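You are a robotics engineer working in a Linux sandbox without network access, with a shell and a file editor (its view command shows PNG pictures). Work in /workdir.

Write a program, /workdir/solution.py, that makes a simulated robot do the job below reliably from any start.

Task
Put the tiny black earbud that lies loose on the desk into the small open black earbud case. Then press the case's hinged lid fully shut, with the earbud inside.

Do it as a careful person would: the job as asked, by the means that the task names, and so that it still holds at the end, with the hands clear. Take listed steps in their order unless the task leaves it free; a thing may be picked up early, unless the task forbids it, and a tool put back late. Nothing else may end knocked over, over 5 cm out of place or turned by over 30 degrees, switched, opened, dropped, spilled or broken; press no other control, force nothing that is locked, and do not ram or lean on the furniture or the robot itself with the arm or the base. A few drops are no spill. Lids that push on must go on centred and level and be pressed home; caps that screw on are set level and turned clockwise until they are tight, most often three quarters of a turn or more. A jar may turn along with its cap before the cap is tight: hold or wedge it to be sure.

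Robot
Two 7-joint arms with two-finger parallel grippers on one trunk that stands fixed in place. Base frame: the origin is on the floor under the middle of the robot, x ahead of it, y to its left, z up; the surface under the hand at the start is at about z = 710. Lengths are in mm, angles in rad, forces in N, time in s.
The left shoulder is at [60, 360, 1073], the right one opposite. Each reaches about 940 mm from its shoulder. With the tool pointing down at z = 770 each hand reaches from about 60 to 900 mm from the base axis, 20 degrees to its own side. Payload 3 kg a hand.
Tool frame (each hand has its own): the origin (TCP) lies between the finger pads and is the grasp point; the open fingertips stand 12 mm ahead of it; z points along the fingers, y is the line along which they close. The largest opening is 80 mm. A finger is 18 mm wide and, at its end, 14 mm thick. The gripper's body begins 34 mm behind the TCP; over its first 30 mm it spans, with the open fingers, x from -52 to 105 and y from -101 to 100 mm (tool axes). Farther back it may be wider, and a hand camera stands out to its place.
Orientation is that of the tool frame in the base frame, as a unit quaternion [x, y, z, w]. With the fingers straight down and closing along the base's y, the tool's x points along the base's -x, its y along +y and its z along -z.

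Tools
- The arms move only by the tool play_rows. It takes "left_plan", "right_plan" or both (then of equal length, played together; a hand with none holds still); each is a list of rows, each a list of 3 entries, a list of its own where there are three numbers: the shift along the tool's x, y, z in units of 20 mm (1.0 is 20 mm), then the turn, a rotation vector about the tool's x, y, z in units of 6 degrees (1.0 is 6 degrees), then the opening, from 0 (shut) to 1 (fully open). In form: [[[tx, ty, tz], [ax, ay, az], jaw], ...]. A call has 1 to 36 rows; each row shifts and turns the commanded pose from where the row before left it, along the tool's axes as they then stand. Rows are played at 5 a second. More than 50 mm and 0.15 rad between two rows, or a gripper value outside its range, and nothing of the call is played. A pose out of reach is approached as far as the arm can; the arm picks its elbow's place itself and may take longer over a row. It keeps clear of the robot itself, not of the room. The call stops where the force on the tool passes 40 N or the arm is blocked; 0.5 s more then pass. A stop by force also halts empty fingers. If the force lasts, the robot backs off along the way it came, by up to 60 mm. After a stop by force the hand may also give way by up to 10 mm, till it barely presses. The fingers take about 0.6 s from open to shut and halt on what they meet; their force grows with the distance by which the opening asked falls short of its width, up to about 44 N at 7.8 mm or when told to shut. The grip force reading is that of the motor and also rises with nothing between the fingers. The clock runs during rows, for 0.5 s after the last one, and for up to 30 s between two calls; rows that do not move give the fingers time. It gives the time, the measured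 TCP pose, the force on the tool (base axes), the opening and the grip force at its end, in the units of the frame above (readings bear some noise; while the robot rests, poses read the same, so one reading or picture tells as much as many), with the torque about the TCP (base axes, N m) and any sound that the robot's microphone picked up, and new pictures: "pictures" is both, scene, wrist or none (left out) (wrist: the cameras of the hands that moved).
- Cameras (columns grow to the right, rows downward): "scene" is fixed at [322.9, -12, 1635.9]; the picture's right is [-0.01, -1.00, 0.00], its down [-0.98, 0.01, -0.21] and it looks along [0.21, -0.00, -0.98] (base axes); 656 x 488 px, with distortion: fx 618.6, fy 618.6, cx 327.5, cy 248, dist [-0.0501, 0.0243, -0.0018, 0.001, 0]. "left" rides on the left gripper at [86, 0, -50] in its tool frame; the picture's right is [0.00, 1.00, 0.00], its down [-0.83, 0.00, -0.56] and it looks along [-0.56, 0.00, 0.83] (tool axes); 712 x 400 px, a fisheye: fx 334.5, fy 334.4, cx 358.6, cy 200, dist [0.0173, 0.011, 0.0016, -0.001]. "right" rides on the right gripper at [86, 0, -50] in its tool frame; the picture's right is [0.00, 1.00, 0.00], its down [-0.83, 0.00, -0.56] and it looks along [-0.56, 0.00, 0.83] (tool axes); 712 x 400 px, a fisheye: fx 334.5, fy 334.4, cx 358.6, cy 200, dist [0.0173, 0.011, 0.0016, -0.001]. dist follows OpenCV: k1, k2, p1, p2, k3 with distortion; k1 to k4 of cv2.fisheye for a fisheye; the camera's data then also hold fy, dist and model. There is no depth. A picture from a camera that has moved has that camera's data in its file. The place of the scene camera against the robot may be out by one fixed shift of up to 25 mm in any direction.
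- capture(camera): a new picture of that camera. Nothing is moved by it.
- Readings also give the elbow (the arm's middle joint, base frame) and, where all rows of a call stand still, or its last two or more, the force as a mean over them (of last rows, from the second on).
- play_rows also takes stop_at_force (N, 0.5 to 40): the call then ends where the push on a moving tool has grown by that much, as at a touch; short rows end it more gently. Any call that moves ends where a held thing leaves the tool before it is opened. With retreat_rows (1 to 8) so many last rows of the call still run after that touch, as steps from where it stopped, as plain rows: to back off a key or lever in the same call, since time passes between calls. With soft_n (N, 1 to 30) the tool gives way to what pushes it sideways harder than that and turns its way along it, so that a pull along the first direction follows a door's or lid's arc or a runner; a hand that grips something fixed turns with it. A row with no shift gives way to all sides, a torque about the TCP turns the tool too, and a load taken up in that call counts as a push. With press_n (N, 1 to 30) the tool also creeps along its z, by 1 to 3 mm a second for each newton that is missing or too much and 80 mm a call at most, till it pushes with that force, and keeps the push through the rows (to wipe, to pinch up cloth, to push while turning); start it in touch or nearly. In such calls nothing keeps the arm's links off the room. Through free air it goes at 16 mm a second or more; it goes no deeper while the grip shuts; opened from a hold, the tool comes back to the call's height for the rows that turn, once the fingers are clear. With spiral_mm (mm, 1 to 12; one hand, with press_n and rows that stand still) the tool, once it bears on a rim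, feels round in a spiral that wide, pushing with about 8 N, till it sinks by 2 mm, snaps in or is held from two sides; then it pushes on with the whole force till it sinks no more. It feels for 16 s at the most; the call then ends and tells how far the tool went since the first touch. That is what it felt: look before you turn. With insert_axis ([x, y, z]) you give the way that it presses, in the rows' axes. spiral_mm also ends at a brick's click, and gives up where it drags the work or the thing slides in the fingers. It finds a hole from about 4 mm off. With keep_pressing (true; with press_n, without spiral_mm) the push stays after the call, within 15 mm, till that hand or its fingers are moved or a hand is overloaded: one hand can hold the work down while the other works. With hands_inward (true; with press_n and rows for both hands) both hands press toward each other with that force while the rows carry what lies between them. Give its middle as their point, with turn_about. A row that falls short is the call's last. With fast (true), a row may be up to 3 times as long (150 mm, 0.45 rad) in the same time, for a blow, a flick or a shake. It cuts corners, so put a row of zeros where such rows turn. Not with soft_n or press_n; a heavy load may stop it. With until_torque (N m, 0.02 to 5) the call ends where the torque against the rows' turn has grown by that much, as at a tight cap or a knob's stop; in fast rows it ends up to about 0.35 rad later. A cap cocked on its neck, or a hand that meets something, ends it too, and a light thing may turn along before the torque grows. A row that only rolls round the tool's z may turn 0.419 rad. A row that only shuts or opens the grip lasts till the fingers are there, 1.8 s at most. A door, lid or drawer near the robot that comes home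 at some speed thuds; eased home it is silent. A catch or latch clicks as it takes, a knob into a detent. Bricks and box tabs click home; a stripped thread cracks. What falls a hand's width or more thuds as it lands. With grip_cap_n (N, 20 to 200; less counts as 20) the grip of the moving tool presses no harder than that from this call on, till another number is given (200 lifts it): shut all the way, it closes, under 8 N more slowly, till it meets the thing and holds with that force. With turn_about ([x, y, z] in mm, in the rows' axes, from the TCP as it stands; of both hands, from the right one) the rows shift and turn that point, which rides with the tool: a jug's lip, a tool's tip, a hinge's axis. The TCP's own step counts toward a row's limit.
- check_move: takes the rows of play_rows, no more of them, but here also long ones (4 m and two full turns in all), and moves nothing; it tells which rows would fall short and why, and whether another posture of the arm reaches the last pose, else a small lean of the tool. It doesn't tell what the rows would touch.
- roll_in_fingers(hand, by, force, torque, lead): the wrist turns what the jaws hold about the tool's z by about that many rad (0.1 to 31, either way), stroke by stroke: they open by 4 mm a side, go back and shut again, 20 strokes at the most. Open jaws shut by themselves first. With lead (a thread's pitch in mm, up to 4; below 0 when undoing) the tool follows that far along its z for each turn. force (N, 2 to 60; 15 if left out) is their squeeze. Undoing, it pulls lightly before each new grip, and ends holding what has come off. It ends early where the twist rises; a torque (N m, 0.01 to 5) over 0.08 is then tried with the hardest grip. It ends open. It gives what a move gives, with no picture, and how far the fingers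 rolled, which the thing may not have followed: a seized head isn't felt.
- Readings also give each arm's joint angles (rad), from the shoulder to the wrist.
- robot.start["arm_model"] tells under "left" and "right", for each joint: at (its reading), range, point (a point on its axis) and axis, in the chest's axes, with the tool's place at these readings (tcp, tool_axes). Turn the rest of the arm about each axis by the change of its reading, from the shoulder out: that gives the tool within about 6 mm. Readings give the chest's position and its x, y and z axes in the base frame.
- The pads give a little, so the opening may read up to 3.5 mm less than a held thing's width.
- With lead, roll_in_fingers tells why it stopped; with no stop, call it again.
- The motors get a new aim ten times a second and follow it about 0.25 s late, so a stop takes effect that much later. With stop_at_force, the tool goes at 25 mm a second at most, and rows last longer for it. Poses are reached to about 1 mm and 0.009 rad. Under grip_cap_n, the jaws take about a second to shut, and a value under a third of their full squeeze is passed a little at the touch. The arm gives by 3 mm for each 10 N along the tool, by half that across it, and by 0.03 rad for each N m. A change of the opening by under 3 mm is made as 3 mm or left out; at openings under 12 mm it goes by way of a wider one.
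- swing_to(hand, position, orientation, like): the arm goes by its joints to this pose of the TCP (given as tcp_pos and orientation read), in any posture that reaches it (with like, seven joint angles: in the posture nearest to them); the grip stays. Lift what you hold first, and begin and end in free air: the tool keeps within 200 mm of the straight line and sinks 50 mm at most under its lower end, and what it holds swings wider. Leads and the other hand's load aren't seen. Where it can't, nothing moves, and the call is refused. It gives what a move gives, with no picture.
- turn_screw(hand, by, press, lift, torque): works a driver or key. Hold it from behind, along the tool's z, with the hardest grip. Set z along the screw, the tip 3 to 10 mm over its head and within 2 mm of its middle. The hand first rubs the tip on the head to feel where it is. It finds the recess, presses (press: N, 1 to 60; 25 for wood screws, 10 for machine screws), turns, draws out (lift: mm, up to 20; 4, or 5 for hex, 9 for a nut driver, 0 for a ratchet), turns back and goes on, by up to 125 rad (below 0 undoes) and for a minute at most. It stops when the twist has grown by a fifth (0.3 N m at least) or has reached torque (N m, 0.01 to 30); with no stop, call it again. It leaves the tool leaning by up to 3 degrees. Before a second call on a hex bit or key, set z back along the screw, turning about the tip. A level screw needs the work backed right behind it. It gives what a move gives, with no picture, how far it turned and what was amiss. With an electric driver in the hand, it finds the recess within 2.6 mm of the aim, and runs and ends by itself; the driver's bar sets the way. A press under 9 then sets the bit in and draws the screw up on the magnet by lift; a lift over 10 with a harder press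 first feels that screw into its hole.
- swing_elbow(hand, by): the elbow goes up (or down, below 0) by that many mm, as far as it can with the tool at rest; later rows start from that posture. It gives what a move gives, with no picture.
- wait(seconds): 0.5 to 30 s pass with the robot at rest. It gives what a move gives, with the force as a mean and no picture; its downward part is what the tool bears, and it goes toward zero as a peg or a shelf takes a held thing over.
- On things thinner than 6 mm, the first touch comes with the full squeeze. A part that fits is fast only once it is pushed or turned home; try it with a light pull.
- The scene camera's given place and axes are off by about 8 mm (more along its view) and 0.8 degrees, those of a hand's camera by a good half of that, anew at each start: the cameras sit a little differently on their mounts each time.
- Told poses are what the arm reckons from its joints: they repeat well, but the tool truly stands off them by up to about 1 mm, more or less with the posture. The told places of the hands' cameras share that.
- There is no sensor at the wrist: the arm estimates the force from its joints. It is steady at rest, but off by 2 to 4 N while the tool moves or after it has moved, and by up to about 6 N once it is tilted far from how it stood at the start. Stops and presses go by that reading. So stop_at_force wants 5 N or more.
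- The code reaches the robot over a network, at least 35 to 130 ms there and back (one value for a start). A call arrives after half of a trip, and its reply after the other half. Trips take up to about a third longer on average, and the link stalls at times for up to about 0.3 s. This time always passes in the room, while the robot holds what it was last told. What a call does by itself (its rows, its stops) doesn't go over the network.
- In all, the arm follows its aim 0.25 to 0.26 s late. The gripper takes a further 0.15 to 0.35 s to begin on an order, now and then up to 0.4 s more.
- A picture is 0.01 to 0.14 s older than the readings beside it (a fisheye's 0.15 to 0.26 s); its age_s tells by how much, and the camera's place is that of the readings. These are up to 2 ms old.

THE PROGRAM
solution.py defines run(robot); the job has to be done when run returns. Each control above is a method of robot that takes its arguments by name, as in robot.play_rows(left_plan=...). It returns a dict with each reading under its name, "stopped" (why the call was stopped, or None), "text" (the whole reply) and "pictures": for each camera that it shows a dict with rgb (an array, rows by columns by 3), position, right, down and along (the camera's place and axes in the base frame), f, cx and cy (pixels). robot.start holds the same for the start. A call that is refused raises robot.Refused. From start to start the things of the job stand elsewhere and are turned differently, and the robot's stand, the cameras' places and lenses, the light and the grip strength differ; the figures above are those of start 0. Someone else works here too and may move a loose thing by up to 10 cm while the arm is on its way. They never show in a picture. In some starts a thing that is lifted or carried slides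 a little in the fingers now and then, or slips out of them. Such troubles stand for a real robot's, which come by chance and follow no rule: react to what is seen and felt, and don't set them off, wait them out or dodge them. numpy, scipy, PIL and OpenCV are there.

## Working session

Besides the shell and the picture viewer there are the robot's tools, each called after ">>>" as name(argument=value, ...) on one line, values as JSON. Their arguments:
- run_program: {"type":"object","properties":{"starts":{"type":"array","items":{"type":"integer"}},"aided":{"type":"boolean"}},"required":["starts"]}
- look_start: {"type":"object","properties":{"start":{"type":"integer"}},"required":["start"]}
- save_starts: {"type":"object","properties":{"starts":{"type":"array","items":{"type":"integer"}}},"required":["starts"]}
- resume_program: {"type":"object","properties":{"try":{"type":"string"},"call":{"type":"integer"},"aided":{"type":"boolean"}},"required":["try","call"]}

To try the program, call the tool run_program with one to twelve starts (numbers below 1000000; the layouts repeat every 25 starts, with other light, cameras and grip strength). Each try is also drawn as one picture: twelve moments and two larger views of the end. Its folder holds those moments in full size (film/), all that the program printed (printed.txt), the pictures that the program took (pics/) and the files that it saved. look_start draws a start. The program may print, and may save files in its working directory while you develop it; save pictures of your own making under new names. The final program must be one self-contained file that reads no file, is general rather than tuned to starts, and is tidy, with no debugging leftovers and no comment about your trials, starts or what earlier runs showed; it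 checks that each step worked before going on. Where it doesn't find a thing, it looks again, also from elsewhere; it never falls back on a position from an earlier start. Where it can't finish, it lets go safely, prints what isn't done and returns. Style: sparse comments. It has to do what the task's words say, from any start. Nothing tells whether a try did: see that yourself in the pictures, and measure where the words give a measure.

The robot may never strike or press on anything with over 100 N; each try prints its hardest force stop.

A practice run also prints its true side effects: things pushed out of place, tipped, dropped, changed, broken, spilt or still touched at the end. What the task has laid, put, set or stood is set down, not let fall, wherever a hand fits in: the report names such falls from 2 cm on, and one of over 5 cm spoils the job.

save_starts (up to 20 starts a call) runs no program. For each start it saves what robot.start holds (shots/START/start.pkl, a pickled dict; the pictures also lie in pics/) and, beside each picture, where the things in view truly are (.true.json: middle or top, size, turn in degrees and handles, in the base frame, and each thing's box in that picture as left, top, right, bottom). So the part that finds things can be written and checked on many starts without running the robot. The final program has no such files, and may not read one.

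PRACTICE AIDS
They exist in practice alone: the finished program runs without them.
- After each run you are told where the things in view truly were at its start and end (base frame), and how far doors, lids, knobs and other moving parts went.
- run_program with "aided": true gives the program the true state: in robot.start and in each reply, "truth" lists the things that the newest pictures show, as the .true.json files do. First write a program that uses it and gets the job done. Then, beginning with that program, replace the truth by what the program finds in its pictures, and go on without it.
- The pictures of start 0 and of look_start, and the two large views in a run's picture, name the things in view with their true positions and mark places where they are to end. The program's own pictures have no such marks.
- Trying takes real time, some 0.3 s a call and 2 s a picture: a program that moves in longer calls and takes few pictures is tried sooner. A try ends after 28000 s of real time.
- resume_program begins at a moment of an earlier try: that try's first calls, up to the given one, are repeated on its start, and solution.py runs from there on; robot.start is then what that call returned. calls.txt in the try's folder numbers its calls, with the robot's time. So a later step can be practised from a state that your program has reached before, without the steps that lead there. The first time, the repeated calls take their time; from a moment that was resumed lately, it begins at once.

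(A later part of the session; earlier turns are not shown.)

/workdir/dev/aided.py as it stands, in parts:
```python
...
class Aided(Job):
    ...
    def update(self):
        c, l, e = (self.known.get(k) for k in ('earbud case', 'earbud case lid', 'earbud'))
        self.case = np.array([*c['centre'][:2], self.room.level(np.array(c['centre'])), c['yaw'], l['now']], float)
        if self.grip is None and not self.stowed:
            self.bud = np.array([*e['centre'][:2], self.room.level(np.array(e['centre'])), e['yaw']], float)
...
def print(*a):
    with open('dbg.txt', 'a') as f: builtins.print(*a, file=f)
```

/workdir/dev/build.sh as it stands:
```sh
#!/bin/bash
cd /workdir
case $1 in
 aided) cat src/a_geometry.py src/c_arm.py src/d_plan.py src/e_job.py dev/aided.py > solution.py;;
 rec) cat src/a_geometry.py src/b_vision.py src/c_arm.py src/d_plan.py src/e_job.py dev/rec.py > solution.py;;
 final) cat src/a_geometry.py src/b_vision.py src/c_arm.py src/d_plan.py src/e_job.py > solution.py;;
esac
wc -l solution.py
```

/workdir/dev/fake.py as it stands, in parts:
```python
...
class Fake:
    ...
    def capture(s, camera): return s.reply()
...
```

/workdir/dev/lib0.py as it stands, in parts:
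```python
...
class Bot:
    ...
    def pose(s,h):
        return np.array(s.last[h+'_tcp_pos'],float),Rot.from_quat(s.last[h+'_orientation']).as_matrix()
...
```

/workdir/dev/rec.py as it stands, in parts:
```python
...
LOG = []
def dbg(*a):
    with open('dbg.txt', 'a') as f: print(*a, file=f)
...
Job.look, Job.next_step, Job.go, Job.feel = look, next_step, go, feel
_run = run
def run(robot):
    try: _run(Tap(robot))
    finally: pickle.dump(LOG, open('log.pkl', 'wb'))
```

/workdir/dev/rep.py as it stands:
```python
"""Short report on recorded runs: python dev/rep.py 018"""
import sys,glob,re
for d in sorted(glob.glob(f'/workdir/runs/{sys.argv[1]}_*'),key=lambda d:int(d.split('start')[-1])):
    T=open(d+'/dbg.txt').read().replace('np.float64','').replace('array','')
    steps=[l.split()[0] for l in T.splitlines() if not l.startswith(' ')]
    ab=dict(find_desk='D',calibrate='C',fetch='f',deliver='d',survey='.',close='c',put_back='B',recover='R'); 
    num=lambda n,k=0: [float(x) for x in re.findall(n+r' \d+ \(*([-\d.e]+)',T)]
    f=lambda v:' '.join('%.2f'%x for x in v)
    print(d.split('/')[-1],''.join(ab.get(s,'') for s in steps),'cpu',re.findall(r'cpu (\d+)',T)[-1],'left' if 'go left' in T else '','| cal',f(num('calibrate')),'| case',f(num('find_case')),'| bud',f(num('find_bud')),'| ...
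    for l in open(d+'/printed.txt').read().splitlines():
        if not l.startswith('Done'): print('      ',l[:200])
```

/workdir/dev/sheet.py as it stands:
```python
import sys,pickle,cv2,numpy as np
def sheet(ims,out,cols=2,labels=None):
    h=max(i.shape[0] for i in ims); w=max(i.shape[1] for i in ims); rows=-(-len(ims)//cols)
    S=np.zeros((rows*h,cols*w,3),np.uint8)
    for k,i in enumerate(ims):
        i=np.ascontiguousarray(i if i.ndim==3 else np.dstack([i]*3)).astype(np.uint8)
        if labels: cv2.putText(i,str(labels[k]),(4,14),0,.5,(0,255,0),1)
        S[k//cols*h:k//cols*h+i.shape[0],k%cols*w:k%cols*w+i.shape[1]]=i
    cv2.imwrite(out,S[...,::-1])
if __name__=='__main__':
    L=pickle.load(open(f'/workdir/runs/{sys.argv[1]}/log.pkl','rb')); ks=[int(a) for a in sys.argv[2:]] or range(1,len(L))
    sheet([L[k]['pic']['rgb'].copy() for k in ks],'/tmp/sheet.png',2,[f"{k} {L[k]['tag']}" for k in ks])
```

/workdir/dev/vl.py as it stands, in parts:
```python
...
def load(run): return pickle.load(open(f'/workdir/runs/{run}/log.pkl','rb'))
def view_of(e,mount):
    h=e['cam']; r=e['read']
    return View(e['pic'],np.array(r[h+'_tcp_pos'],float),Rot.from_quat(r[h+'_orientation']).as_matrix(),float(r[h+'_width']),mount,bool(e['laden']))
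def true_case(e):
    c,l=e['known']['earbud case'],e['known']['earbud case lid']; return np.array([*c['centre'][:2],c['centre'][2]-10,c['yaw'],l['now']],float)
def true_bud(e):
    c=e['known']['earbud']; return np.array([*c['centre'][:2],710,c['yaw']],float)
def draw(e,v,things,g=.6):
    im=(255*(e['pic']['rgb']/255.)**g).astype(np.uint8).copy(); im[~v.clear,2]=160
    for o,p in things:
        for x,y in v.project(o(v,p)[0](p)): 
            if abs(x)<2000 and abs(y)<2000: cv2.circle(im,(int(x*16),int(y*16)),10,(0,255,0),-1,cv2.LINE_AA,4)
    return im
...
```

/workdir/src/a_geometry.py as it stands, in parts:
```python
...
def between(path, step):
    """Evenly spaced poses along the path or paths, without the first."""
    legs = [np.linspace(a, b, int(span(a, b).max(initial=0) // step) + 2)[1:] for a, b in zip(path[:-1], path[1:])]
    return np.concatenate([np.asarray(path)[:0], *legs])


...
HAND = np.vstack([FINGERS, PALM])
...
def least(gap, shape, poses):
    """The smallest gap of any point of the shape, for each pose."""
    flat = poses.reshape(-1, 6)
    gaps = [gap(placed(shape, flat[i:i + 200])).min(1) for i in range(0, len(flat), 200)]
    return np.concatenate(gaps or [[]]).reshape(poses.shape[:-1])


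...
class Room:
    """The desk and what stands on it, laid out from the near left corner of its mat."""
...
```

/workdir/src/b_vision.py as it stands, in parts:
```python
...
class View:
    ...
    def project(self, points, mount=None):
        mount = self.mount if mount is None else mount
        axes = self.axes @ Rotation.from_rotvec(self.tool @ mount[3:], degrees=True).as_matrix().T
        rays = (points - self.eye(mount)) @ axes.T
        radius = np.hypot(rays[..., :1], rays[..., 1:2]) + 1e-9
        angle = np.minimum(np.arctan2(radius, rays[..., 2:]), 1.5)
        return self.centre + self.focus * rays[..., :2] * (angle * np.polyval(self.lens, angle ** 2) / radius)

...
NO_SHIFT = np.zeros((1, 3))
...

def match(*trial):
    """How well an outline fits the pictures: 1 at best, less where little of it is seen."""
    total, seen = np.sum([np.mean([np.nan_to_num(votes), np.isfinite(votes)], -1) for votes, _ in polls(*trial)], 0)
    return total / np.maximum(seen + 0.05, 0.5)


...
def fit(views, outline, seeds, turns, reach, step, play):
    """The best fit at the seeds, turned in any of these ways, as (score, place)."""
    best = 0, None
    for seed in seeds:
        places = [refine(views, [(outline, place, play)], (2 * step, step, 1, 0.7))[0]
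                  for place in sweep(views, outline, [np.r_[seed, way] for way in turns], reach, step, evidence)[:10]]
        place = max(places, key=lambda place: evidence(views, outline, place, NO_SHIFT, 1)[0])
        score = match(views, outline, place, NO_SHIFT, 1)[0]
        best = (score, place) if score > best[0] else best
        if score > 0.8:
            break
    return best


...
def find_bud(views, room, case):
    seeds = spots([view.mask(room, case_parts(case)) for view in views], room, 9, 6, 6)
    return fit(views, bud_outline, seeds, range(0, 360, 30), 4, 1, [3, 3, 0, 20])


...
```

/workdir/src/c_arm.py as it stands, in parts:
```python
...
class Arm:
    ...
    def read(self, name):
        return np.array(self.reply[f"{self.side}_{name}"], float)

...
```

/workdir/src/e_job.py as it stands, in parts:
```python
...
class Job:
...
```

```bash
cd /workdir/dev; cat /tmp/c14[ab].txt | grep 'bud in 0.[6-9]\|bud in 0.59'; cat > c16.py <<'E'
from vl import *
ims=[];C=pickle.load(open('calib.pkl','rb'))
for a in sys.argv[1:]:
    r,k=a.split(':'); k=int(k); L=load(r); e=L[k]
    if 'mount' not in e: e['mount'],e['corner']=C[r,e['cam']]
    elif e['tag']=='calibrate':
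        nx=[x for x in L[k:] if x['tag']!='calibrate' and x['cam']==e['cam']]
        if nx: e['mount'],e['corner']=nx[0]['mount'],nx[0]['corner']
    v=view_of(e,e['mount']); room=Room(e['corner'])
    s,c=find_bud([v],room,true_case(e)); print(a,s,c,true_bud(e))
    x,y=v.project(c[:3]).astype(int); x=np.clip(x,60,652); y=np.clip(y,45,355)
    for p in (None,c):
        ims.append(cv2.resize(draw(e,v,[] if p is None else [(bud_outline,p)])[y-45:y+45,x-60:x+60],None,fx=2,fy=2))
sheet(ims,'/workdir/dev_a.png',4)
E
OMP_NUM_THREADS=1 python c16.py $(cat /tmp/c14[ab].txt | grep 'bud in 0.[6-9]\|bud in 0.59\|BADBUD' | awk '{print $1":"$2}')
```

```text
013_start0 12 case 0.94 [-0.56  0.77  0.74  0.06] 89.5  | bud in 0.59 [-81.04 -91.17] 
013_start10 9 case 0.94 [ 0.8   1.52  0.   -1.07] 40.8  | bud in 0.59 [ 159.12 -132.7 ] 
013_start16 9 case 0.88 [-0.18  0.25 -0.21 -1.75] 42.1  | bud in 0.68 [-17.82   5.48] 
015_start18 9 case 0.89 [-0.17  0.53  0.72  4.42] 50.4  | bud in 0.61 [  73.45 -103.2 ] 
015_start18 12 case 0.92 [-0.03  0.09  1.71 -4.15] -0.0  | bud in 0.64 [ 239.23 -106.68] 
017_start100 7 survey 0.89 [ 0.29 -1.27  0.33 -3.05] 47.4  | bud in 0.64 [ 93.53 -76.14] 
018_start107 5 survey 0.93 [-0.3   0.56  0.6   1.29] 100.0  | bud in 0.59 [-109.06  -50.5 ] 
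013_start0:12 0.5899532 [ 482.96 -101.17  714.     -6.52] [564. -10. 710.  53.]
013_start10:9 0.5940533 [586.12 -96.7  710.    20.88] [ 427.   36.  710. -124.]
013_start16:9 0.6782048 [572.18  36.48 710.    63.4 ] [590.  31. 710. 159.]
015_start18:3 0.71652246 [654.45  51.65 710.   211.03] [646.  55. 710. -61.]
015_start18:9 0.6101857 [565.45 -44.2  714.    17.18] [492.  59. 710.  -9.]
015_start18:12 0.6398717 [731.23 -47.68 710.   178.11] [492.  59. 710.  -9.]
016_start23:3 0.8162185 [587.54 103.34 710.   185.83] [ 582.  105.  710. -162.]
017_start100:7 0.6369167 [ 642.53 -102.14  714.    351.65] [549. -26. 710.  60.]
018_start101:4 0.70676714 [605.51 -65.11 710.   171.45] [608. -72. 710.  69.]
018_start107:5 0.5883171 [501.94 -51.5  714.   350.23] [611.  -1. 710. 137.]
```

View /workdir/dev_a.png

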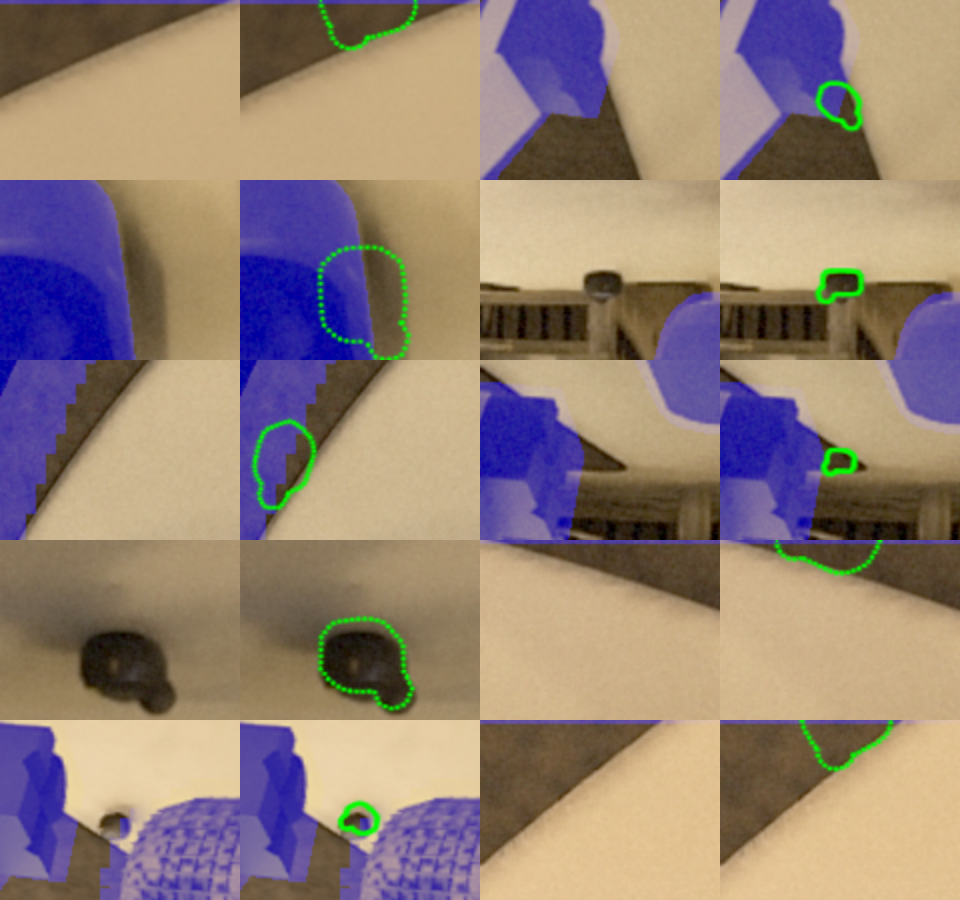

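```bash
cd /workdir; python - <<'E'
p='src/b_vision.py'; s=open(p).read()
s=s.replace('''def match(*trial):
    """How well an outline fits the pictures: 1 at best, less where little of it is seen."""''','''def match(*trial, needed=0.5):
    """How well an outline fits the pictures: 1 at best, less where not the needed part of it is seen."""''')
s=s.replace("np.maximum(seen + 0.05, 0.5)","np.maximum(seen + 0.05, needed)")
s=s.replace("score = match(views, outline, place, NO_SHIFT, 1)[0]\n        best","score = match(views, outline, place, NO_SHIFT, 1, needed=0.75)[0]\n        best")
open(p,'w').write(s)
p='dev/rec.py'; s=open(p).read()
s=s.replace("_run = run\n","""_play = Arm.play; MIC = {}; MOVES = []
def play(self, poses, hold=0, **o):
    p0 = self.pose.copy(); j0 = self.read('joint angles')
    try: return _play(self, poses, hold, **o)
    finally:
        MOVES.append(dict(n=self.robot.n, side=self.side, poses=np.array([p0, *poses]), j0=j0, j1=self.read('joint angles'), f=self.read('ft_force'), step=JOB[0].step, corner=JOB[0].room and JOB[0].room.corner))
        if WATCH and self.robot.start.get('truth') and JOB[0].room and least(JOB[0].room.gap, HAND, between(MOVES[-1]['poses'], 10)).min(initial=99) < 30:
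            T = self.robot.r.capture(camera='scene').get('truth') or []
            now = {t['name']: t['now'] for t in T if t['name'].startswith('microphone') and 'now' in t}
            if any(abs(v - MIC.get(k, 0)) > 0.05 for k, v in now.items()): dbg('    MIC move', len(MOVES) - 1, now, MOVES[-1]['f'])
            MIC.update(now)
Arm.play = play; JOB = []; WATCH = True
_init = Job.__init__
def init(self, robot): JOB.append(self); self.step = None; _init(self, robot)
Job.__init__ = init
_run = run
""")
s=s.replace("finally: pickle.dump(LOG, open('log.pkl', 'wb'))","finally: pickle.dump(LOG, open('log.pkl', 'wb')); pickle.dump(MOVES, open('moves.pkl', 'wb'))")
open(p,'w').write(s)
E
dev/build.sh rec
```

```text
1477 solution.py
```

>>> run_program(starts=[101,102,103,104,106,107], aided=true)

```text
start 101: the program ran to its end; ended at 222 s after 105 calls; force stops 0; side effects: none; picture: runs/020_start101/film.png
truly, at the start (base frame, mm): earbud middle [608.0, -72.0, 716.0], turned 69.0 degrees; earbud case middle [518.0, 112.0, 720.0], turned 79.0 degrees; earbud case lid middle [491.0, 117.0, 747.0], turned to 100.0 degrees (shut 0.0, open 100.0); microphone forearm middle [656.0, 240.0, 884.0], turned to -0.0 degrees (shut -40.0, open 60.0); microphone arm middle [585.0, 246.0, 813.0], turned to 0.0 degrees (shut -50.0, open 15.0); microphone mute button middle [571.0, 140.0, 893.0], slid to -0.0 (shut 0.0, open 2.0); microphone middle [564.0, 124.0, 860.0], turned to -0.0 degrees (shut -10.0, open 45.0); headset middle [650.0, 385.0, 801.0], turned -90.0 degrees; brown phone middle [807.0, -159.0, 828.0], turned 1.0 degrees; steel tumbler middle [761.0, 6.0, 796.0], turned -90.0 degrees; left ctrl key middle [556.0, -296.0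, 729.0], slid to -0.0 (shut 0.0, open 3.0); tick key middle [632.0, -294.0, 733.0], slid to -0.0 (shut 0.0, open 3.0); tab key middle [613.0, -298.0, 732.0], slid to -0.0 (shut 0.0, open 3.0); caps key middle [594.0, -301.0, 731.0], slid to -0.0 (shut 0.0, open 3.0); left shift key middle [575.0, -305.0, 730.0], slid to -0.0 (shut 0.0, open 3.0); esc key middle [651.0, -294.0, 734.0], slid to -0.0 (shut 0.0, open 3.0)
truly, at the end (base frame, mm): earbud case middle [486.0, 97.0, 720.0], turned 69.0 degrees; earbud case lid middle [486.0, 97.0, 736.0], turned to -0.0 degrees (shut 0.0, open 100.0); aluminium wrist rest middle [493.0, -440.0, 722.0], turned -90.0 degrees; microphone arm middle [585.0, 246.0, 813.0], turned to 0.0 degrees (shut -50.0, open 15.0); microphone forearm middle [656.0, 240.0, 884.0], turned to -0.0 degrees (shut -40.0, open 60.0); space key middle [556.0, -415.0, 729.0], slid to -0.0 (shut 0.0, open 3.0); right alt key middle [556.0, -484.0, 729.0], slid to -0.0 (shut 0.0, open 3.0); fn key middle [556.0, -503.0, 729.0], slid to -0.0 (shut 0.0, open 3.0); m key middle [575.0, -450.0, 730.0], slid to -0.0 (shut 0.0, open 3.0); n key middle [575.0, -431.0, 730.0], slid to -0.0 (shut 0.0, open 3.0); microphone mute button middle [571.0, 140.0, 893.0], slid to -0.0 (shut 0.0, open 2.0); right ctrl key middle [556.0, -522.0, 729.0], slid to -0.0 (shut 0.0, open 3.0); comma key middle [575.0, -469.0, 730.0], slid to -0.0 (shut 0.0, open 3.0); b key middle [575.0, -412.0, 730.0], slid to -0.0 (shut 0.0, open 3.0); dot key middle [575.0, -488.0, 730.0], slid to -0.0 (shut 0.0, open 3.0); v key middle [575.0, -393.0, 730.0], slid to -0.0 (shut 0.0, open 3.0)
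truly, parts that move: earbud case lid turns from 0 (shut) to 100 (open) degrees: 100 at the start, -0 to 100 on the way, -0 at the end; microphone forearm turns from -40 (shut) to 60 (open) degrees: -0 at the start, -0 to -0 on the way, -0 at the end; microphone arm turns from -50 (shut) to 15 (open) degrees: 0 at the start, 0 to 0 on the way, 0 at the end; microphone mute button slides from 0 (shut) to 2 (open) mm: -0 at the start, -0 to -0 on the way, -0 at the end; microphone turns from -10 (shut) to 45 (open) degrees: -0 at the start, -0 to -0 on the way, -0 at the end; left ctrl key slides from 0 (shut) to 3 (open) mm: -0 at the start, -0 to -0 on the way, -0 at the end; tick key slides from 0 (shut) to 3 (open) mm: -0 at the start, -0 to -0 on the way, -0 at the end; tab key slides from 0 (shut) to 3 (open) mm: -0 at the start, -0 to -0 on the way, -0 at the end
Done: the earbud is in the case and the lid is shut.

start 102: the program ran to its end; ended at 129 s after 75 calls; force stops 0; side effects: none; picture: runs/020_start102/film.png
truly, at the start (base frame, mm): earbud middle [449.0, 42.0, 716.0], turned 146.0 degrees; earbud case middle [613.0, -41.0, 720.0], turned 7.0 degrees; earbud case lid middle [610.0, -14.0, 747.0], turned to 100.0 degrees (shut 0.0, open 100.0); microphone forearm middle [606.0, 190.0, 884.0], turned to -0.0 degrees (shut -40.0, open 60.0); microphone arm middle [535.0, 196.0, 813.0], turned to 0.0 degrees (shut -50.0, open 15.0); headset middle [600.0, 335.0, 801.0], turned -90.0 degrees; microphone mute button middle [521.0, 91.0, 893.0], slid to -0.0 (shut 0.0, open 2.0); microphone middle [514.0, 74.0, 860.0], turned to -0.0 degrees (shut -10.0, open 45.0); brown phone middle [757.0, -209.0, 828.0], turned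 1.0 degrees; left ctrl key middle [506.0, -346.0, 729.0], slid to -0.0 (shut 0.0, open 3.0); caps key middle [544.0, -351.0, 731.0], slid to -0.0 (shut 0.0, open 3.0); tab key middle [563.0, -348.0, 732.0], slid to -0.0 (shut 0.0, open 3.0); tick key middle [582.0, -343.0, 733.0], slid to -0.0 (shut 0.0, open 3.0); left shift key middle [525.0, -355.0, 730.0], slid to -0.0 (shut 0.0, open 3.0); esc key middle [601.0, -343.0, 734.0], slid to -0.0 (shut 0.0, open 3.0); one key middle [582.0, -362.0, 733.0], slid to -0.0 (shut 0.0, open 3.0)
truly, at the end (base frame, mm): earbud middle [604.0, -22.0, 721.0], turned 2.0 degrees; earbud case middle [612.0, -31.0, 720.0], turned -4.0 degrees; earbud case lid middle [612.0, -31.0, 736.0], turned to -0.0 degrees (shut 0.0, open 100.0); aluminium wrist rest middle [443.0, -490.0, 722.0], turned -90.0 degrees; space key middle [506.0, -465.0, 729.0], slid to -0.0 (shut 0.0, open 3.0); left alt key middle [506.0, -393.0, 729.0], slid to -0.0 (shut 0.0, open 3.0); v key middle [525.0, -443.0, 730.0], slid to -0.0 (shut 0.0, open 3.0); c key middle [525.0, -424.0, 730.0], slid to -0.0 (shut 0.0, open 3.0); b key middle [525.0, -462.0, 730.0], slid to -0.0 (shut 0.0, open 3.0); sys key middle [506.0, -370.0, 729.0], slid to -0.0 (shut 0.0, open 3.0); x key middle [525.0, -405.0, 730.0], slid to -0.0 (shut 0.0, open 3.0); n key middle [525.0, -481.0, 730.0], slid to -0.0 (shut 0.0, open 3.0); z key middle [525.0, -386.0, 730.0], slid to -0.0 (shut 0.0, open 3.0); m key middle [525.0, -500.0, 730.0], slid to -0.0 (shut 0.0, open 3.0); right alt key middle [506.0, -533.0, 729.0], slid to -0.0 (shut 0.0, open 3.0); f key middle [544.0, -434.0, 731.0], slid to -0.0 (shut 0.0, open 3.0)
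truly, parts that move: earbud case lid turns from 0 (shut) to 100 (open) degrees: 100 at the start, -0 to 100 on the way, -0 at the end; microphone forearm turns from -40 (shut) to 60 (open) degrees: -0 at the start, -0 to -0 on the way, -0 at the end; microphone arm turns from -50 (shut) to 15 (open) degrees: 0 at the start, 0 to 0 on the way, 0 at the end; microphone mute button slides from 0 (shut) to 2 (open) mm: -0 at the start, -0 to -0 on the way, -0 at the end; microphone turns from -10 (shut) to 45 (open) degrees: -0 at the start, -0 to -0 on the way, -0 at the end; left ctrl key slides from 0 (shut) to 3 (open) mm: -0 at the start, -0 to -0 on the way, -0 at the end; caps key slides from 0 (shut) to 3 (open) mm: -0 at the start, -0 to -0 on the way, -0 at the end; tab key slides from 0 (shut) to 3 (open) mm: -0 at the start, -0 to -0 on the way, -0 at the end
Done: the earbud is in the case and the lid is shut.

start 103: the program ran to its end; ended at 119 s after 76 calls; force stops 0; side effects: none; picture: runs/020_start103/film.png
truly, at the start (base frame, mm): earbud middle [568.0, 4.0, 716.0], turned -78.0 degrees; earbud case middle [483.0, 115.0, 720.0], turned 179.0 degrees; earbud case lid middle [482.0, 87.0, 747.0], turned to 100.0 degrees (shut 0.0, open 100.0); microphone mute button middle [571.0, 190.0, 893.0], slid to -0.0 (shut 0.0, open 2.0); microphone middle [564.0, 174.0, 860.0], turned to -0.0 degrees (shut -10.0, open 45.0); brown phone middle [807.0, -109.0, 828.0], turned 1.0 degrees; microphone arm middle [585.0, 296.0, 813.0], turned to 0.0 degrees (shut -50.0, open 15.0); microphone forearm middle [656.0, 290.0, 884.0], turned to -0.0 degrees (shut -40.0, open 60.0); esc key middle [651.0, -244.0, 734.0], slid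 to -0.0 (shut 0.0, open 3.0); tick key middle [632.0, -244.0, 733.0], slid to -0.0 (shut 0.0, open 3.0); function one key middle [651.0, -263.0, 734.0], slid to -0.0 (shut 0.0, open 3.0); tab key middle [613.0, -248.0, 732.0], slid to -0.0 (shut 0.0, open 3.0); one key middle [632.0, -263.0, 733.0], slid to -0.0 (shut 0.0, open 3.0); function two key middle [651.0, -282.0, 734.0], slid to -0.0 (shut 0.0, open 3.0); caps key middle [594.0, -251.0, 731.0], slid to -0.0 (shut 0.0, open 3.0); two key middle [632.0, -282.0, 733.0], slid to -0.0 (shut 0.0, open 3.0)
truly, at the end (base frame, mm): earbud middle [484.0, 103.0, 720.0], turned -65.0 degrees; earbud case middle [482.0, 107.0, 720.0], turned -172.0 degrees; earbud case lid middle [482.0, 107.0, 736.0], turned to -0.0 degrees (shut 0.0, open 100.0); microphone arm middle [585.0, 296.0, 813.0], turned to 0.0 degrees (shut -50.0, open 15.0); microphone mute button middle [571.0, 190.0, 893.0], slid to -0.0 (shut 0.0, open 2.0); microphone forearm middle [656.0, 290.0, 884.0], turned to -0.0 degrees (shut -40.0, open 60.0); aluminium wrist rest middle [493.0, -390.0, 722.0], turned -90.0 degrees; microphone middle [564.0, 174.0, 860.0], turned to -0.0 degrees (shut -10.0, open 45.0); right alt key middle [556.0, -434.0, 729.0], slid to -0.0 (shut 0.0, open 3.0); fn key middle [556.0, -453.0, 729.0], slid to -0.0 (shut 0.0, open 3.0); right ctrl key middle [556.0, -472.0, 729.0], slid to -0.0 (shut 0.0, open 3.0); left key middle [556.0, -491.0, 729.0], slid to -0.0 (shut 0.0, open 3.0); down key middle [556.0, -510.0, 729.0], slid to -0.0 (shut 0.0, open 3.0); space key middle [556.0, -365.0, 729.0], slid to -0.0 (shut 0.0, open 3.0); dot key middle [575.0, -438.0, 730.0], slid to -0.0 (shut 0.0, open 3.0); slash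 key middle [575.0, -457.0, 730.0], slid to -0.0 (shut 0.0, open 3.0)
truly, parts that move: earbud case lid turns from 0 (shut) to 100 (open) degrees: 100 at the start, -0 to 100 on the way, -0 at the end; microphone mute button slides from 0 (shut) to 2 (open) mm: -0 at the start, -0 to -0 on the way, -0 at the end; microphone turns from -10 (shut) to 45 (open) degrees: -0 at the start, -0 to -0 on the way, -0 at the end; microphone arm turns from -50 (shut) to 15 (open) degrees: 0 at the start, 0 to 0 on the way, 0 at the end; microphone forearm turns from -40 (shut) to 60 (open) degrees: -0 at the start, -0 to -0 on the way, -0 at the end; esc key slides from 0 (shut) to 3 (open) mm: -0 at the start, -0 to -0 on the way, -0 at the end; tick key slides from 0 (shut) to 3 (open) mm: -0 at the start, -0 to -0 on the way, -0 at the end; function one key slides from 0 (shut) to 3 (open) mm: -0 at the start, -0 to -0 on the way, -0 at the end
Done: the earbud is in the case and the lid is shut.

start 104: the program ran to its end; ended at 318 s after 267 calls; force stops 0; side effects: none; picture: runs/020_start104/film.png
truly, at the start (base frame, mm): earbud middle [644.0, -54.0, 716.0], turned 143.0 degrees; earbud case middle [554.0, -12.0, 720.0], turned 176.0 degrees; earbud case lid middle [552.0, -39.0, 747.0], turned to 100.0 degrees (shut 0.0, open 100.0); microphone mute button middle [621.0, 91.0, 893.0], slid to -0.0 (shut 0.0, open 2.0); microphone forearm middle [706.0, 190.0, 884.0], turned to -0.0 degrees (shut -40.0, open 60.0); microphone arm middle [635.0, 196.0, 813.0], turned to 0.0 degrees (shut -50.0, open 15.0); microphone middle [614.0, 74.0, 860.0], turned to -0.0 degrees (shut -10.0, open 45.0); left ctrl key middle [606.0, -346.0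, 729.0], slid to -0.0 (shut 0.0, open 3.0); left shift key middle [625.0, -355.0, 730.0], slid to -0.0 (shut 0.0, open 3.0); sys key middle [606.0, -370.0, 729.0], slid to -0.0 (shut 0.0, open 3.0); caps key middle [644.0, -351.0, 731.0], slid to -0.0 (shut 0.0, open 3.0); tab key middle [663.0, -348.0, 732.0], slid to -0.0 (shut 0.0, open 3.0); left alt key middle [606.0, -393.0, 729.0], slid to -0.0 (shut 0.0, open 3.0); z key middle [625.0, -386.0, 730.0], slid to -0.0 (shut 0.0, open 3.0); a key middle [644.0, -377.0, 731.0], slid to -0.0 (shut 0.0, open 3.0); tick key middle [682.0, -343.0, 733.0], slid to -0.0 (shut 0.0, open 3.0)
truly, at the end (base frame, mm): earbud case middle [555.0, 6.0, 720.0], turned 174.0 degrees; earbud case lid middle [554.0, 4.0, 740.0], turned to 12.0 degrees (shut 0.0, open 100.0); aluminium wrist rest middle [543.0, -490.0, 722.0], turned -90.0 degrees; space key middle [606.0, -465.0, 729.0], slid to -0.0 (shut 0.0, open 3.0); left alt key middle [606.0, -393.0, 729.0], slid to -0.0 (shut 0.0, open 3.0); sys key middle [606.0, -370.0, 729.0], slid to -0.0 (shut 0.0, open 3.0); v key middle [625.0, -443.0, 730.0], slid to -0.0 (shut 0.0, open 3.0); c key middle [625.0, -424.0, 730.0], slid to -0.0 (shut 0.0, open 3.0); b key middle [625.0, -462.0, 730.0], slid to -0.0 (shut 0.0, open 3.0); right alt key middle [606.0, -533.0, 729.0], slid to -0.0 (shut 0.0, open 3.0); left ctrl key middle [606.0, -346.0, 729.0], slid to -0.0 (shut 0.0, open 3.0); x key middle [625.0, -405.0, 730.0], slid to -0.0 (shut 0.0, open 3.0); n key middle [625.0, -481.0, 730.0], slid to -0.0 (shut 0.0, open 3.0); z key middle [625.0, -386.0, 730.0], slid to -0.0 (shut 0.0, open 3.0); m key middle [625.0, -500.0, 730.0], slid to -0.0 (shut 0.0, open 3.0);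 fn key middle [606.0, -552.0, 729.0], slid to -0.0 (shut 0.0, open 3.0)
truly, parts that move: earbud case lid turns from 0 (shut) to 100 (open) degrees: 100 at the start, 4.2 to 100 on the way, 12 at the end; microphone mute button slides from 0 (shut) to 2 (open) mm: -0 at the start, -0 to -0 on the way, -0 at the end; microphone forearm turns from -40 (shut) to 60 (open) degrees: -0 at the start, -0 to -0 on the way, -0 at the end; microphone arm turns from -50 (shut) to 15 (open) degrees: 0 at the start, 0 to 0 on the way, 0 at the end; microphone turns from -10 (shut) to 45 (open) degrees: -0 at the start, -0 to -0 on the way, -0 at the end; left ctrl key slides from 0 (shut) to 3 (open) mm: -0 at the start, -0 to -0 on the way, -0 at the end; left shift key slides from 0 (shut) to 3 (open) mm: -0 at the start, -0 to -0 on the way, -0 at the end; sys key slides from 0 (shut) to 3 (open) mm: -0 at the start, -0 to -0 on the way, -0 at the end
Trying again: the finger did not meet the lid.
Done: the earbud is in the case and the lid is shut.

start 106: the program ran to its end; ended at 107 s after 72 calls; force stops 0; side effects: none; picture: runs/020_start106/film.png
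truly, at the start (base frame, mm): earbud middle [524.0, 9.0, 716.0], turned 24.0 degrees; earbud case middle [476.0, 72.0, 720.0], turned 16.0 degrees; earbud case lid middle [469.0, 98.0, 747.0], turned to 100.0 degrees (shut 0.0, open 100.0); microphone mute button middle [571.0, 190.0, 893.0], slid to -0.0 (shut 0.0, open 2.0); microphone forearm middle [656.0, 290.0, 884.0], turned to -0.0 degrees (shut -40.0, open 60.0); microphone middle [564.0, 174.0, 860.0], turned to -0.0 degrees (shut -10.0, open 45.0); microphone arm middle [585.0, 296.0, 813.0], turned to 0.0 degrees (shut -50.0, open 15.0); brown phone middle [807.0, -109.0, 828.0], turned 1.0 degrees; esc key middle [651.0, -244.0, 734.0], slid to -0.0 (shut 0.0, open 3.0); tick key middle [632.0, -244.0, 733.0], slid to -0.0 (shut 0.0, open 3.0); function one key middle [651.0, -263.0, 734.0], slid to -0.0 (shut 0.0, open 3.0); tab key middle [613.0, -248.0, 732.0], slid to -0.0 (shut 0.0, open 3.0); one key middle [632.0, -263.0, 733.0], slid to -0.0 (shut 0.0, open 3.0); caps key middle [594.0, -251.0, 731.0], slid to -0.0 (shut 0.0, open 3.0); function two key middle [651.0, -282.0, 734.0], slid to -0.0 (shut 0.0, open 3.0); headset middle [650.0, 435.0, 801.0], turned -90.0 degrees
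truly, at the end (base frame, mm): earbud middle [473.0, 81.0, 720.0], turned 17.0 degrees; earbud case middle [474.0, 77.0, 720.0], turned 17.0 degrees; earbud case lid middle [474.0, 77.0, 736.0], turned to -0.0 degrees (shut 0.0, open 100.0); microphone arm middle [585.0, 296.0, 813.0], turned to 0.0 degrees (shut -50.0, open 15.0); microphone mute button middle [571.0, 190.0, 893.0], slid to -0.0 (shut 0.0, open 2.0); microphone forearm middle [656.0, 290.0, 884.0], turned to -0.0 degrees (shut -40.0, open 60.0); aluminium wrist rest middle [493.0, -390.0, 722.0], turned -90.0 degrees; microphone middle [564.0, 174.0, 860.0], turned to -0.0 degrees (shut -10.0, open 45.0); right alt key middle [556.0, -434.0, 729.0], slid to -0.0 (shut 0.0, open 3.0); fn key middle [556.0, -453.0, 729.0], slid to -0.0 (shut 0.0, open 3.0); right ctrl key middle [556.0, -472.0, 729.0], slid to -0.0 (shut 0.0, open 3.0); left key middle [556.0, -491.0, 729.0], slid to -0.0 (shut 0.0, open 3.0); down key middle [556.0, -510.0, 729.0], slid to -0.0 (shut 0.0, open 3.0); space key middle [556.0, -365.0, 729.0], slid to -0.0 (shut 0.0, open 3.0); dot key middle [575.0, -438.0, 730.0], slid to -0.0 (shut 0.0, open 3.0); slash key middle [575.0, -457.0, 730.0], slid to -0.0 (shut 0.0, open 3.0)
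truly, parts that move: earbud case lid turns from 0 (shut) to 100 (open) degrees: 100 at the start, -0 to 100 on the way, -0 at the end; microphone mute button slides from 0 (shut) to 2 (open) mm: -0 at the start, -0 to -0 on the way, -0 at the end; microphone forearm turns from -40 (shut) to 60 (open) degrees: -0 at the start, -0 to -0 on the way, -0 at the end; microphone turns from -10 (shut) to 45 (open) degrees: -0 at the start, -0 to -0 on the way, -0 at the end; microphone arm turns from -50 (shut) to 15 (open) degrees: 0 at the start, 0 to 0 on the way, 0 at the end; esc key slides from 0 (shut) to 3 (open) mm: -0 at the start, -0 to -0 on the way, -0 at the end; tick key slides from 0 (shut) to 3 (open) mm: -0 at the start, -0 to -0 on the way, -0 at the end; function one key slides from 0 (shut) to 3 (open) mm: -0 at the start, -0 to -0 on the way, -0 at the end
Done: the earbud is in the case and the lid is shut.

start 107: the program ran to its end; ended at 244 s after 126 calls; force stops 0; side effects: earbud on the floor; picture: runs/020_start107/film.png
truly, at the start (base frame, mm): earbud middle [683.0, 115.0, 716.0], turned -28.0 degrees; earbud case middle [608.0, 5.0, 720.0], turned -133.0 degrees; earbud case lid middle [628.0, -14.0, 747.0], turned to 100.0 degrees (shut 0.0, open 100.0); microphone mute button middle [571.0, 190.0, 893.0], slid to -0.0 (shut 0.0, open 2.0); microphone forearm middle [656.0, 290.0, 884.0], turned to -0.0 degrees (shut -40.0, open 60.0); microphone middle [564.0, 174.0, 860.0], turned to -0.0 degrees (shut -10.0, open 45.0); microphone arm middle [585.0, 296.0, 813.0], turned to 0.0 degrees (shut -50.0, open 15.0); left ctrl key middle [556.0, -246.0, 729.0], slid to -0.0 (shut 0.0, open 3.0); left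 shift key middle [575.0, -255.0, 730.0], slid to -0.0 (shut 0.0, open 3.0); sys key middle [556.0, -270.0, 729.0], slid to -0.0 (shut 0.0, open 3.0); caps key middle [594.0, -251.0, 731.0], slid to -0.0 (shut 0.0, open 3.0); z key middle [575.0, -286.0, 730.0], slid to -0.0 (shut 0.0, open 3.0); left alt key middle [556.0, -293.0, 729.0], slid to -0.0 (shut 0.0, open 3.0); a key middle [594.0, -277.0, 731.0], slid to -0.0 (shut 0.0, open 3.0); tab key middle [613.0, -248.0, 732.0], slid to -0.0 (shut 0.0, open 3.0); q key middle [613.0, -272.0, 732.0], slid to -0.0 (shut 0.0, open 3.0)
truly, at the end (base frame, mm): earbud case middle [623.0, -4.0, 720.0], turned -125.0 degrees; earbud case lid middle [623.0, -4.0, 736.0], turned to -0.0 degrees (shut 0.0, open 100.0); microphone arm middle [585.0, 296.0, 813.0], turned to 0.0 degrees (shut -50.0, open 15.0); microphone mute button middle [571.0, 190.0, 893.0], slid to -0.0 (shut 0.0, open 2.0); microphone forearm middle [656.0, 290.0, 884.0], turned to -0.0 degrees (shut -40.0, open 60.0); aluminium wrist rest middle [493.0, -390.0, 722.0], turned -90.0 degrees; microphone middle [564.0, 174.0, 860.0], turned to -0.0 degrees (shut -10.0, open 45.0); right alt key middle [556.0, -434.0, 729.0], slid to -0.0 (shut 0.0, open 3.0); fn key middle [556.0, -453.0, 729.0], slid to -0.0 (shut 0.0, open 3.0); right ctrl key middle [556.0, -472.0, 729.0], slid to -0.0 (shut 0.0, open 3.0); left key middle [556.0, -491.0, 729.0], slid to -0.0 (shut 0.0, open 3.0); down key middle [556.0, -510.0, 729.0], slid to -0.0 (shut 0.0, open 3.0); space key middle [556.0, -365.0, 729.0], slid to -0.0 (shut 0.0, open 3.0); dot key middle [575.0, -438.0, 730.0], slid to -0.0 (shut 0.0, open 3.0); slash key middle [575.0, -457.0, 730.0],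 slid to -0.0 (shut 0.0, open 3.0); comma key middle [575.0, -419.0, 730.0], slid to -0.0 (shut 0.0, open 3.0)
truly, parts that move: earbud case lid turns from 0 (shut) to 100 (open) degrees: 100 at the start, -0 to 100 on the way, -0 at the end; microphone mute button slides from 0 (shut) to 2 (open) mm: -0 at the start, -0 to -0 on the way, -0 at the end; microphone forearm turns from -40 (shut) to 60 (open) degrees: -0 at the start, -0 to -0 on the way, -0 at the end; microphone turns from -10 (shut) to 45 (open) degrees: -0 at the start, -0 to -0 on the way, -0 at the end; microphone arm turns from -50 (shut) to 15 (open) degrees: 0 at the start, 0 to 0 on the way, 0 at the end; left ctrl key slides from 0 (shut) to 3 (open) mm: -0 at the start, -0 to -0 on the way, -0 at the end; left shift key slides from 0 (shut) to 3 (open) mm: -0 at the start, -0 to -0 on the way, -0 at the end; sys key slides from 0 (shut) to 3 (open) mm: -0 at the start, -0 to -0 on the way, -0 at the end
Trying again: the arm stopped: stopped in row 2 (right hand): the force on the tool changed by as much as was asked; the commanded pose now lies on the row's line, as far along as the tool got.
Trying again: the arm stopped: stopped in row 3 (right hand): the force on the tool changed by as much as was asked; the commanded pose now lies on the row's line, as far along as the tool got.
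Trying again: the arm stopped: stopped in row 3 (right hand): the force on the tool changed by as much as was asked; the commanded pose now lies on the row's line, as far along as the tool got.
Trying again: the arm stopped: stopped in row 5 (right hand): the force on the tool changed by as much as was asked; the commanded pose now lies on the row's line, as far along as the tool got.
Trying again: the arm stopped: stopped in row 3 (right hand): the force on the tool changed by as much as was asked; the commanded pose now lies on the row's line, as far along as the tool got.
Trying again: the arm stopped: stopped in row 10 (right hand): the held thing left the tool; the commanded pose is now the measured one.
Done: the earbud is in the case and the lid is shut.
```

```bash
cd /workdir; cat > dev/d.sh <<'E'
#!/bin/bash
sed -e 's/np.float64//g; s/np.float32//g; s/array//g; s/\(\.[0-9][0-9]\)[0-9]*/\1/g; s/  */ /g' /workdir/runs/$1/dbg.txt | cut -c1-${2:-230}
E
chmod +x dev/d.sh; python dev/rep.py 020 | cut -c1-260 | grep -v Trying; dev/d.sh 020_start104 | head -90
```

```text
020_start101 DCf.fd.c.c.B. cpu 108  | cal  | case  | bud  | slip  | glint 0.90 | feel -0.7
020_start102 DCfd.c.c. cpu 25  | cal  | case  | bud  | slip  | glint 1.13 | feel -1.2
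020_start103 DCfd.c.c. cpu 27  | cal  | case  | bud  | slip  | glint 0.79 | feel -0.7
020_start104 DCfd.c.cR.c.c.c.c.c.c.c.c.c.c.c.c.c. cpu 62  | cal  | case  | bud  | slip  | glint 1.07 | feel -0.6
020_start106 DCfd.c.c. cpu 18  | cal  | case  | bud  | slip  | glint 0.82 | feel -0.3
020_start107 DCfdR.dR.dR.dR.dR.R.c.c. cpu 64  | cal  | case  | bud  | slip  | glint 0.48 | feel -0.3
find_desk call 0 cpu 1 
 truth [554.0, -12.0, 720.0] 176.0 100.0 [644.0, -54.0, 716.0] 143.0
calibrate call 5 cpu 2 [ 495. -145. 710. 0.]
 go right ('5', ([ 582., -35., 1022., 0., 20., 44.]))
 truth [554.0, -12.0, 720.0] 176.0 100.0 [644.0, -54.0, 716.0] 143.0
 go right ('5', ([ 625., -108., 926., 90., 0., 10.]))
 truth [554.0, -12.0, 720.0] 176.0 100.0 [644.0, -54.0, 716.0] 143.0
 calibrate 2 ((0.92), ([ 492.45, -142.8 , 710. , -0.23]))
 find_case 2 ((0.95), ([553.69, -12.56, 710. , 176.23, 99.03]))
 find_bud 2 ((0.95), ([643.5 , -54.57, 710. , 142.22]))
fetch call 11 cpu 6 
 go right ('5', ([643., -55., 725., 144., -10., 46.]))
 truth [554.0, -12.0, 720.0] 176.0 100.0 [644.0, -54.0, 716.0] 143.0
 slip 3 ((0.93), (0.00), ([0., 0., 0.]))
deliver call 18 cpu 12 
 go right ('59', ([542., -13., 747., 96., -18., 14.]))
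 truth [554.0, -12.0, 720.0] 176.0 100.0 [542.0, -15.0, 748.0] 96.0
 slip 4 ((0.89), (0.00), ([0.75, 0.75, 0. ]))
survey call 25 cpu 21 
 go right ('43', ([515., -9., 812., 176., 32., 60.]))
 truth [554.0, -12.0, 720.0] 176.0 100.0 [542.0, -7.0, 723.0] -90.0
 find_case 5 ((0.94), ([554.29, -12.38, 710. , 175.91, 101.51]))
 find_bud 5 ((0.24), ([ 671.6 , -146.53, 714. , 350.55]))
 glint 5 1.07
close call 28 cpu 23 
 go right ('20', ([568., -49., 788., 196., 36., 80.]))
 truth [554.0, -12.0, 720.0] 176.0 100.0 [542.0, -7.0, 723.0] -90.0
 slip 6 ((0.91), (0.00), ([0., 0., 0.]))
 feel -0.6
survey call 39 cpu 25 
 go right ('43', ([516., -23., 812., 196., 32., 60.]))
 truth [554.0, -15.0, 720.0] 175.0 69.0 [543.0, -10.0, 723.0] -104.0
 find_case 7 ((0.94), ([554.64, -15.08, 710. , 174.39, 69.13]))
close call 42 cpu 26 
 go right ('19', ([560., -50., 789., 194., 24., 80.]))
 truth [554.0, -15.0, 720.0] 175.0 69.0 [543.0, -10.0, 723.0] -104.0
 slip 8 ((0.81), (0.0), ([0. , 0.75, 0. ]))
recover call 54 cpu 29 
survey call 56 cpu 29 
 go right ('37', ([516., -24., 812., 194., 32., 60.]))
 truth [554.0, -19.0, 720.0] 175.0 39.5 None None
 find_case 9 ((0.94), ([554.12, -19.53, 710. , 174.35, 38.49]))
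close call 59 cpu 30 
 go right ('17', ([568., -61., 780., 194., 30., 80.]))
 truth [554.0, -19.0, 720.0] 175.0 39.5 None None
 slip 10 ((0.90), (0.00), ([0., 0., 0.]))
survey call 65 cpu 32 
 go right ('19', ([516., -29., 812., 194., 32., 60.]))
 truth [555.0, -15.0, 720.0] 175.0 16.5 None None
 find_case 11 ((0.93), ([554.71, -18.64, 710. , 354.28, 9.7 ]))
close call 68 cpu 33 
 go right ('15', ([577., -56., 768., 204., 24., 80.]))
 truth [555.0, -15.0, 720.0] 175.0 16.5 None None
 slip 12 ((0.90), (0.00), ([0., 3., 0.]))
survey call 74 cpu 35 
 go right ('35', ([518., -32., 812., 204., 32., 60.]))
 truth [555.0, -13.0, 720.0] 174.0 15.9 None None
 find_case 13 ((0.93), ([554.93, -13.82, 710. , 173.76, 11.92]))
close call 77 cpu 37 
 go right ('17', ([568., -56., 770., 194., 30., 80.]))
 truth [555.0, -13.0, 720.0] 174.0 15.9 None None
 slip 14 ((0.90), (0.0), ([0., 0., 0.]))
survey call 83 cpu 39 
 go right ('40', ([516., -23., 812., 194., 32., 60.]))
 truth [555.0, -11.0, 720.0] 174.0 15.3 None None
 find_case 15 ((0.93), ([554.8 , -15.04, 710. , 353.78, 11. ]))
close call 86 cpu 40 
 go right ('17', ([568., -57., 770., 194., 30., 80.]))
 truth [555.0, -11.0, 720.0] 174.0 15.3 None None
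 slip 16 ((0.88), (0.01), ([0., 3., 0.]))
survey call 92 cpu 41 
 go right ('45', ([516., -22., 812., 194., 32., 60.]))
 truth [555.0, -10.0, 720.0] 174.0 14.3 None None
 find_case 17 ((0.92), ([555.19, -10.47, 710. , 173.9 , 10.3 ]))
close call 95 cpu 43 
 go right ('17', ([568., -53., 770., 194., 30., 80.]))
 truth [555.0, -10.0, 720.0] 174.0 14.3 None None
 slip 18 ((0.89), (0.00), ([0., 0., 0.]))
survey call 101 cpu 44 
 go right ('51', ([517., -20., 812., 194., 32., 60.]))
 truth [555.0, -7.0, 720.0] 174.0 14.0 None None
 find_case 19 ((0.93), ([555.08, -10.75, 710. , -6.21, 9.09]))
close call 104 cpu 45 
 go right ('17', ([568., -53., 769., 194., 30., 80.]))
 truth [555.0, -7.0, 720.0] 174.0 14.0 None None
 slip 20 ((0.86), (0.03), ([0. , 2.25, 0. ]))
survey call 110 cpu 46 
 go right ('58', ([516., -18., 812., 194., 32., 60.]))
 truth [555.0, -5.0, 720.0] 174.0 14.0 None None
 find_case 21 ((0.93), ([555.68, -5.86, 710. , 173.81, 10.06]))
```

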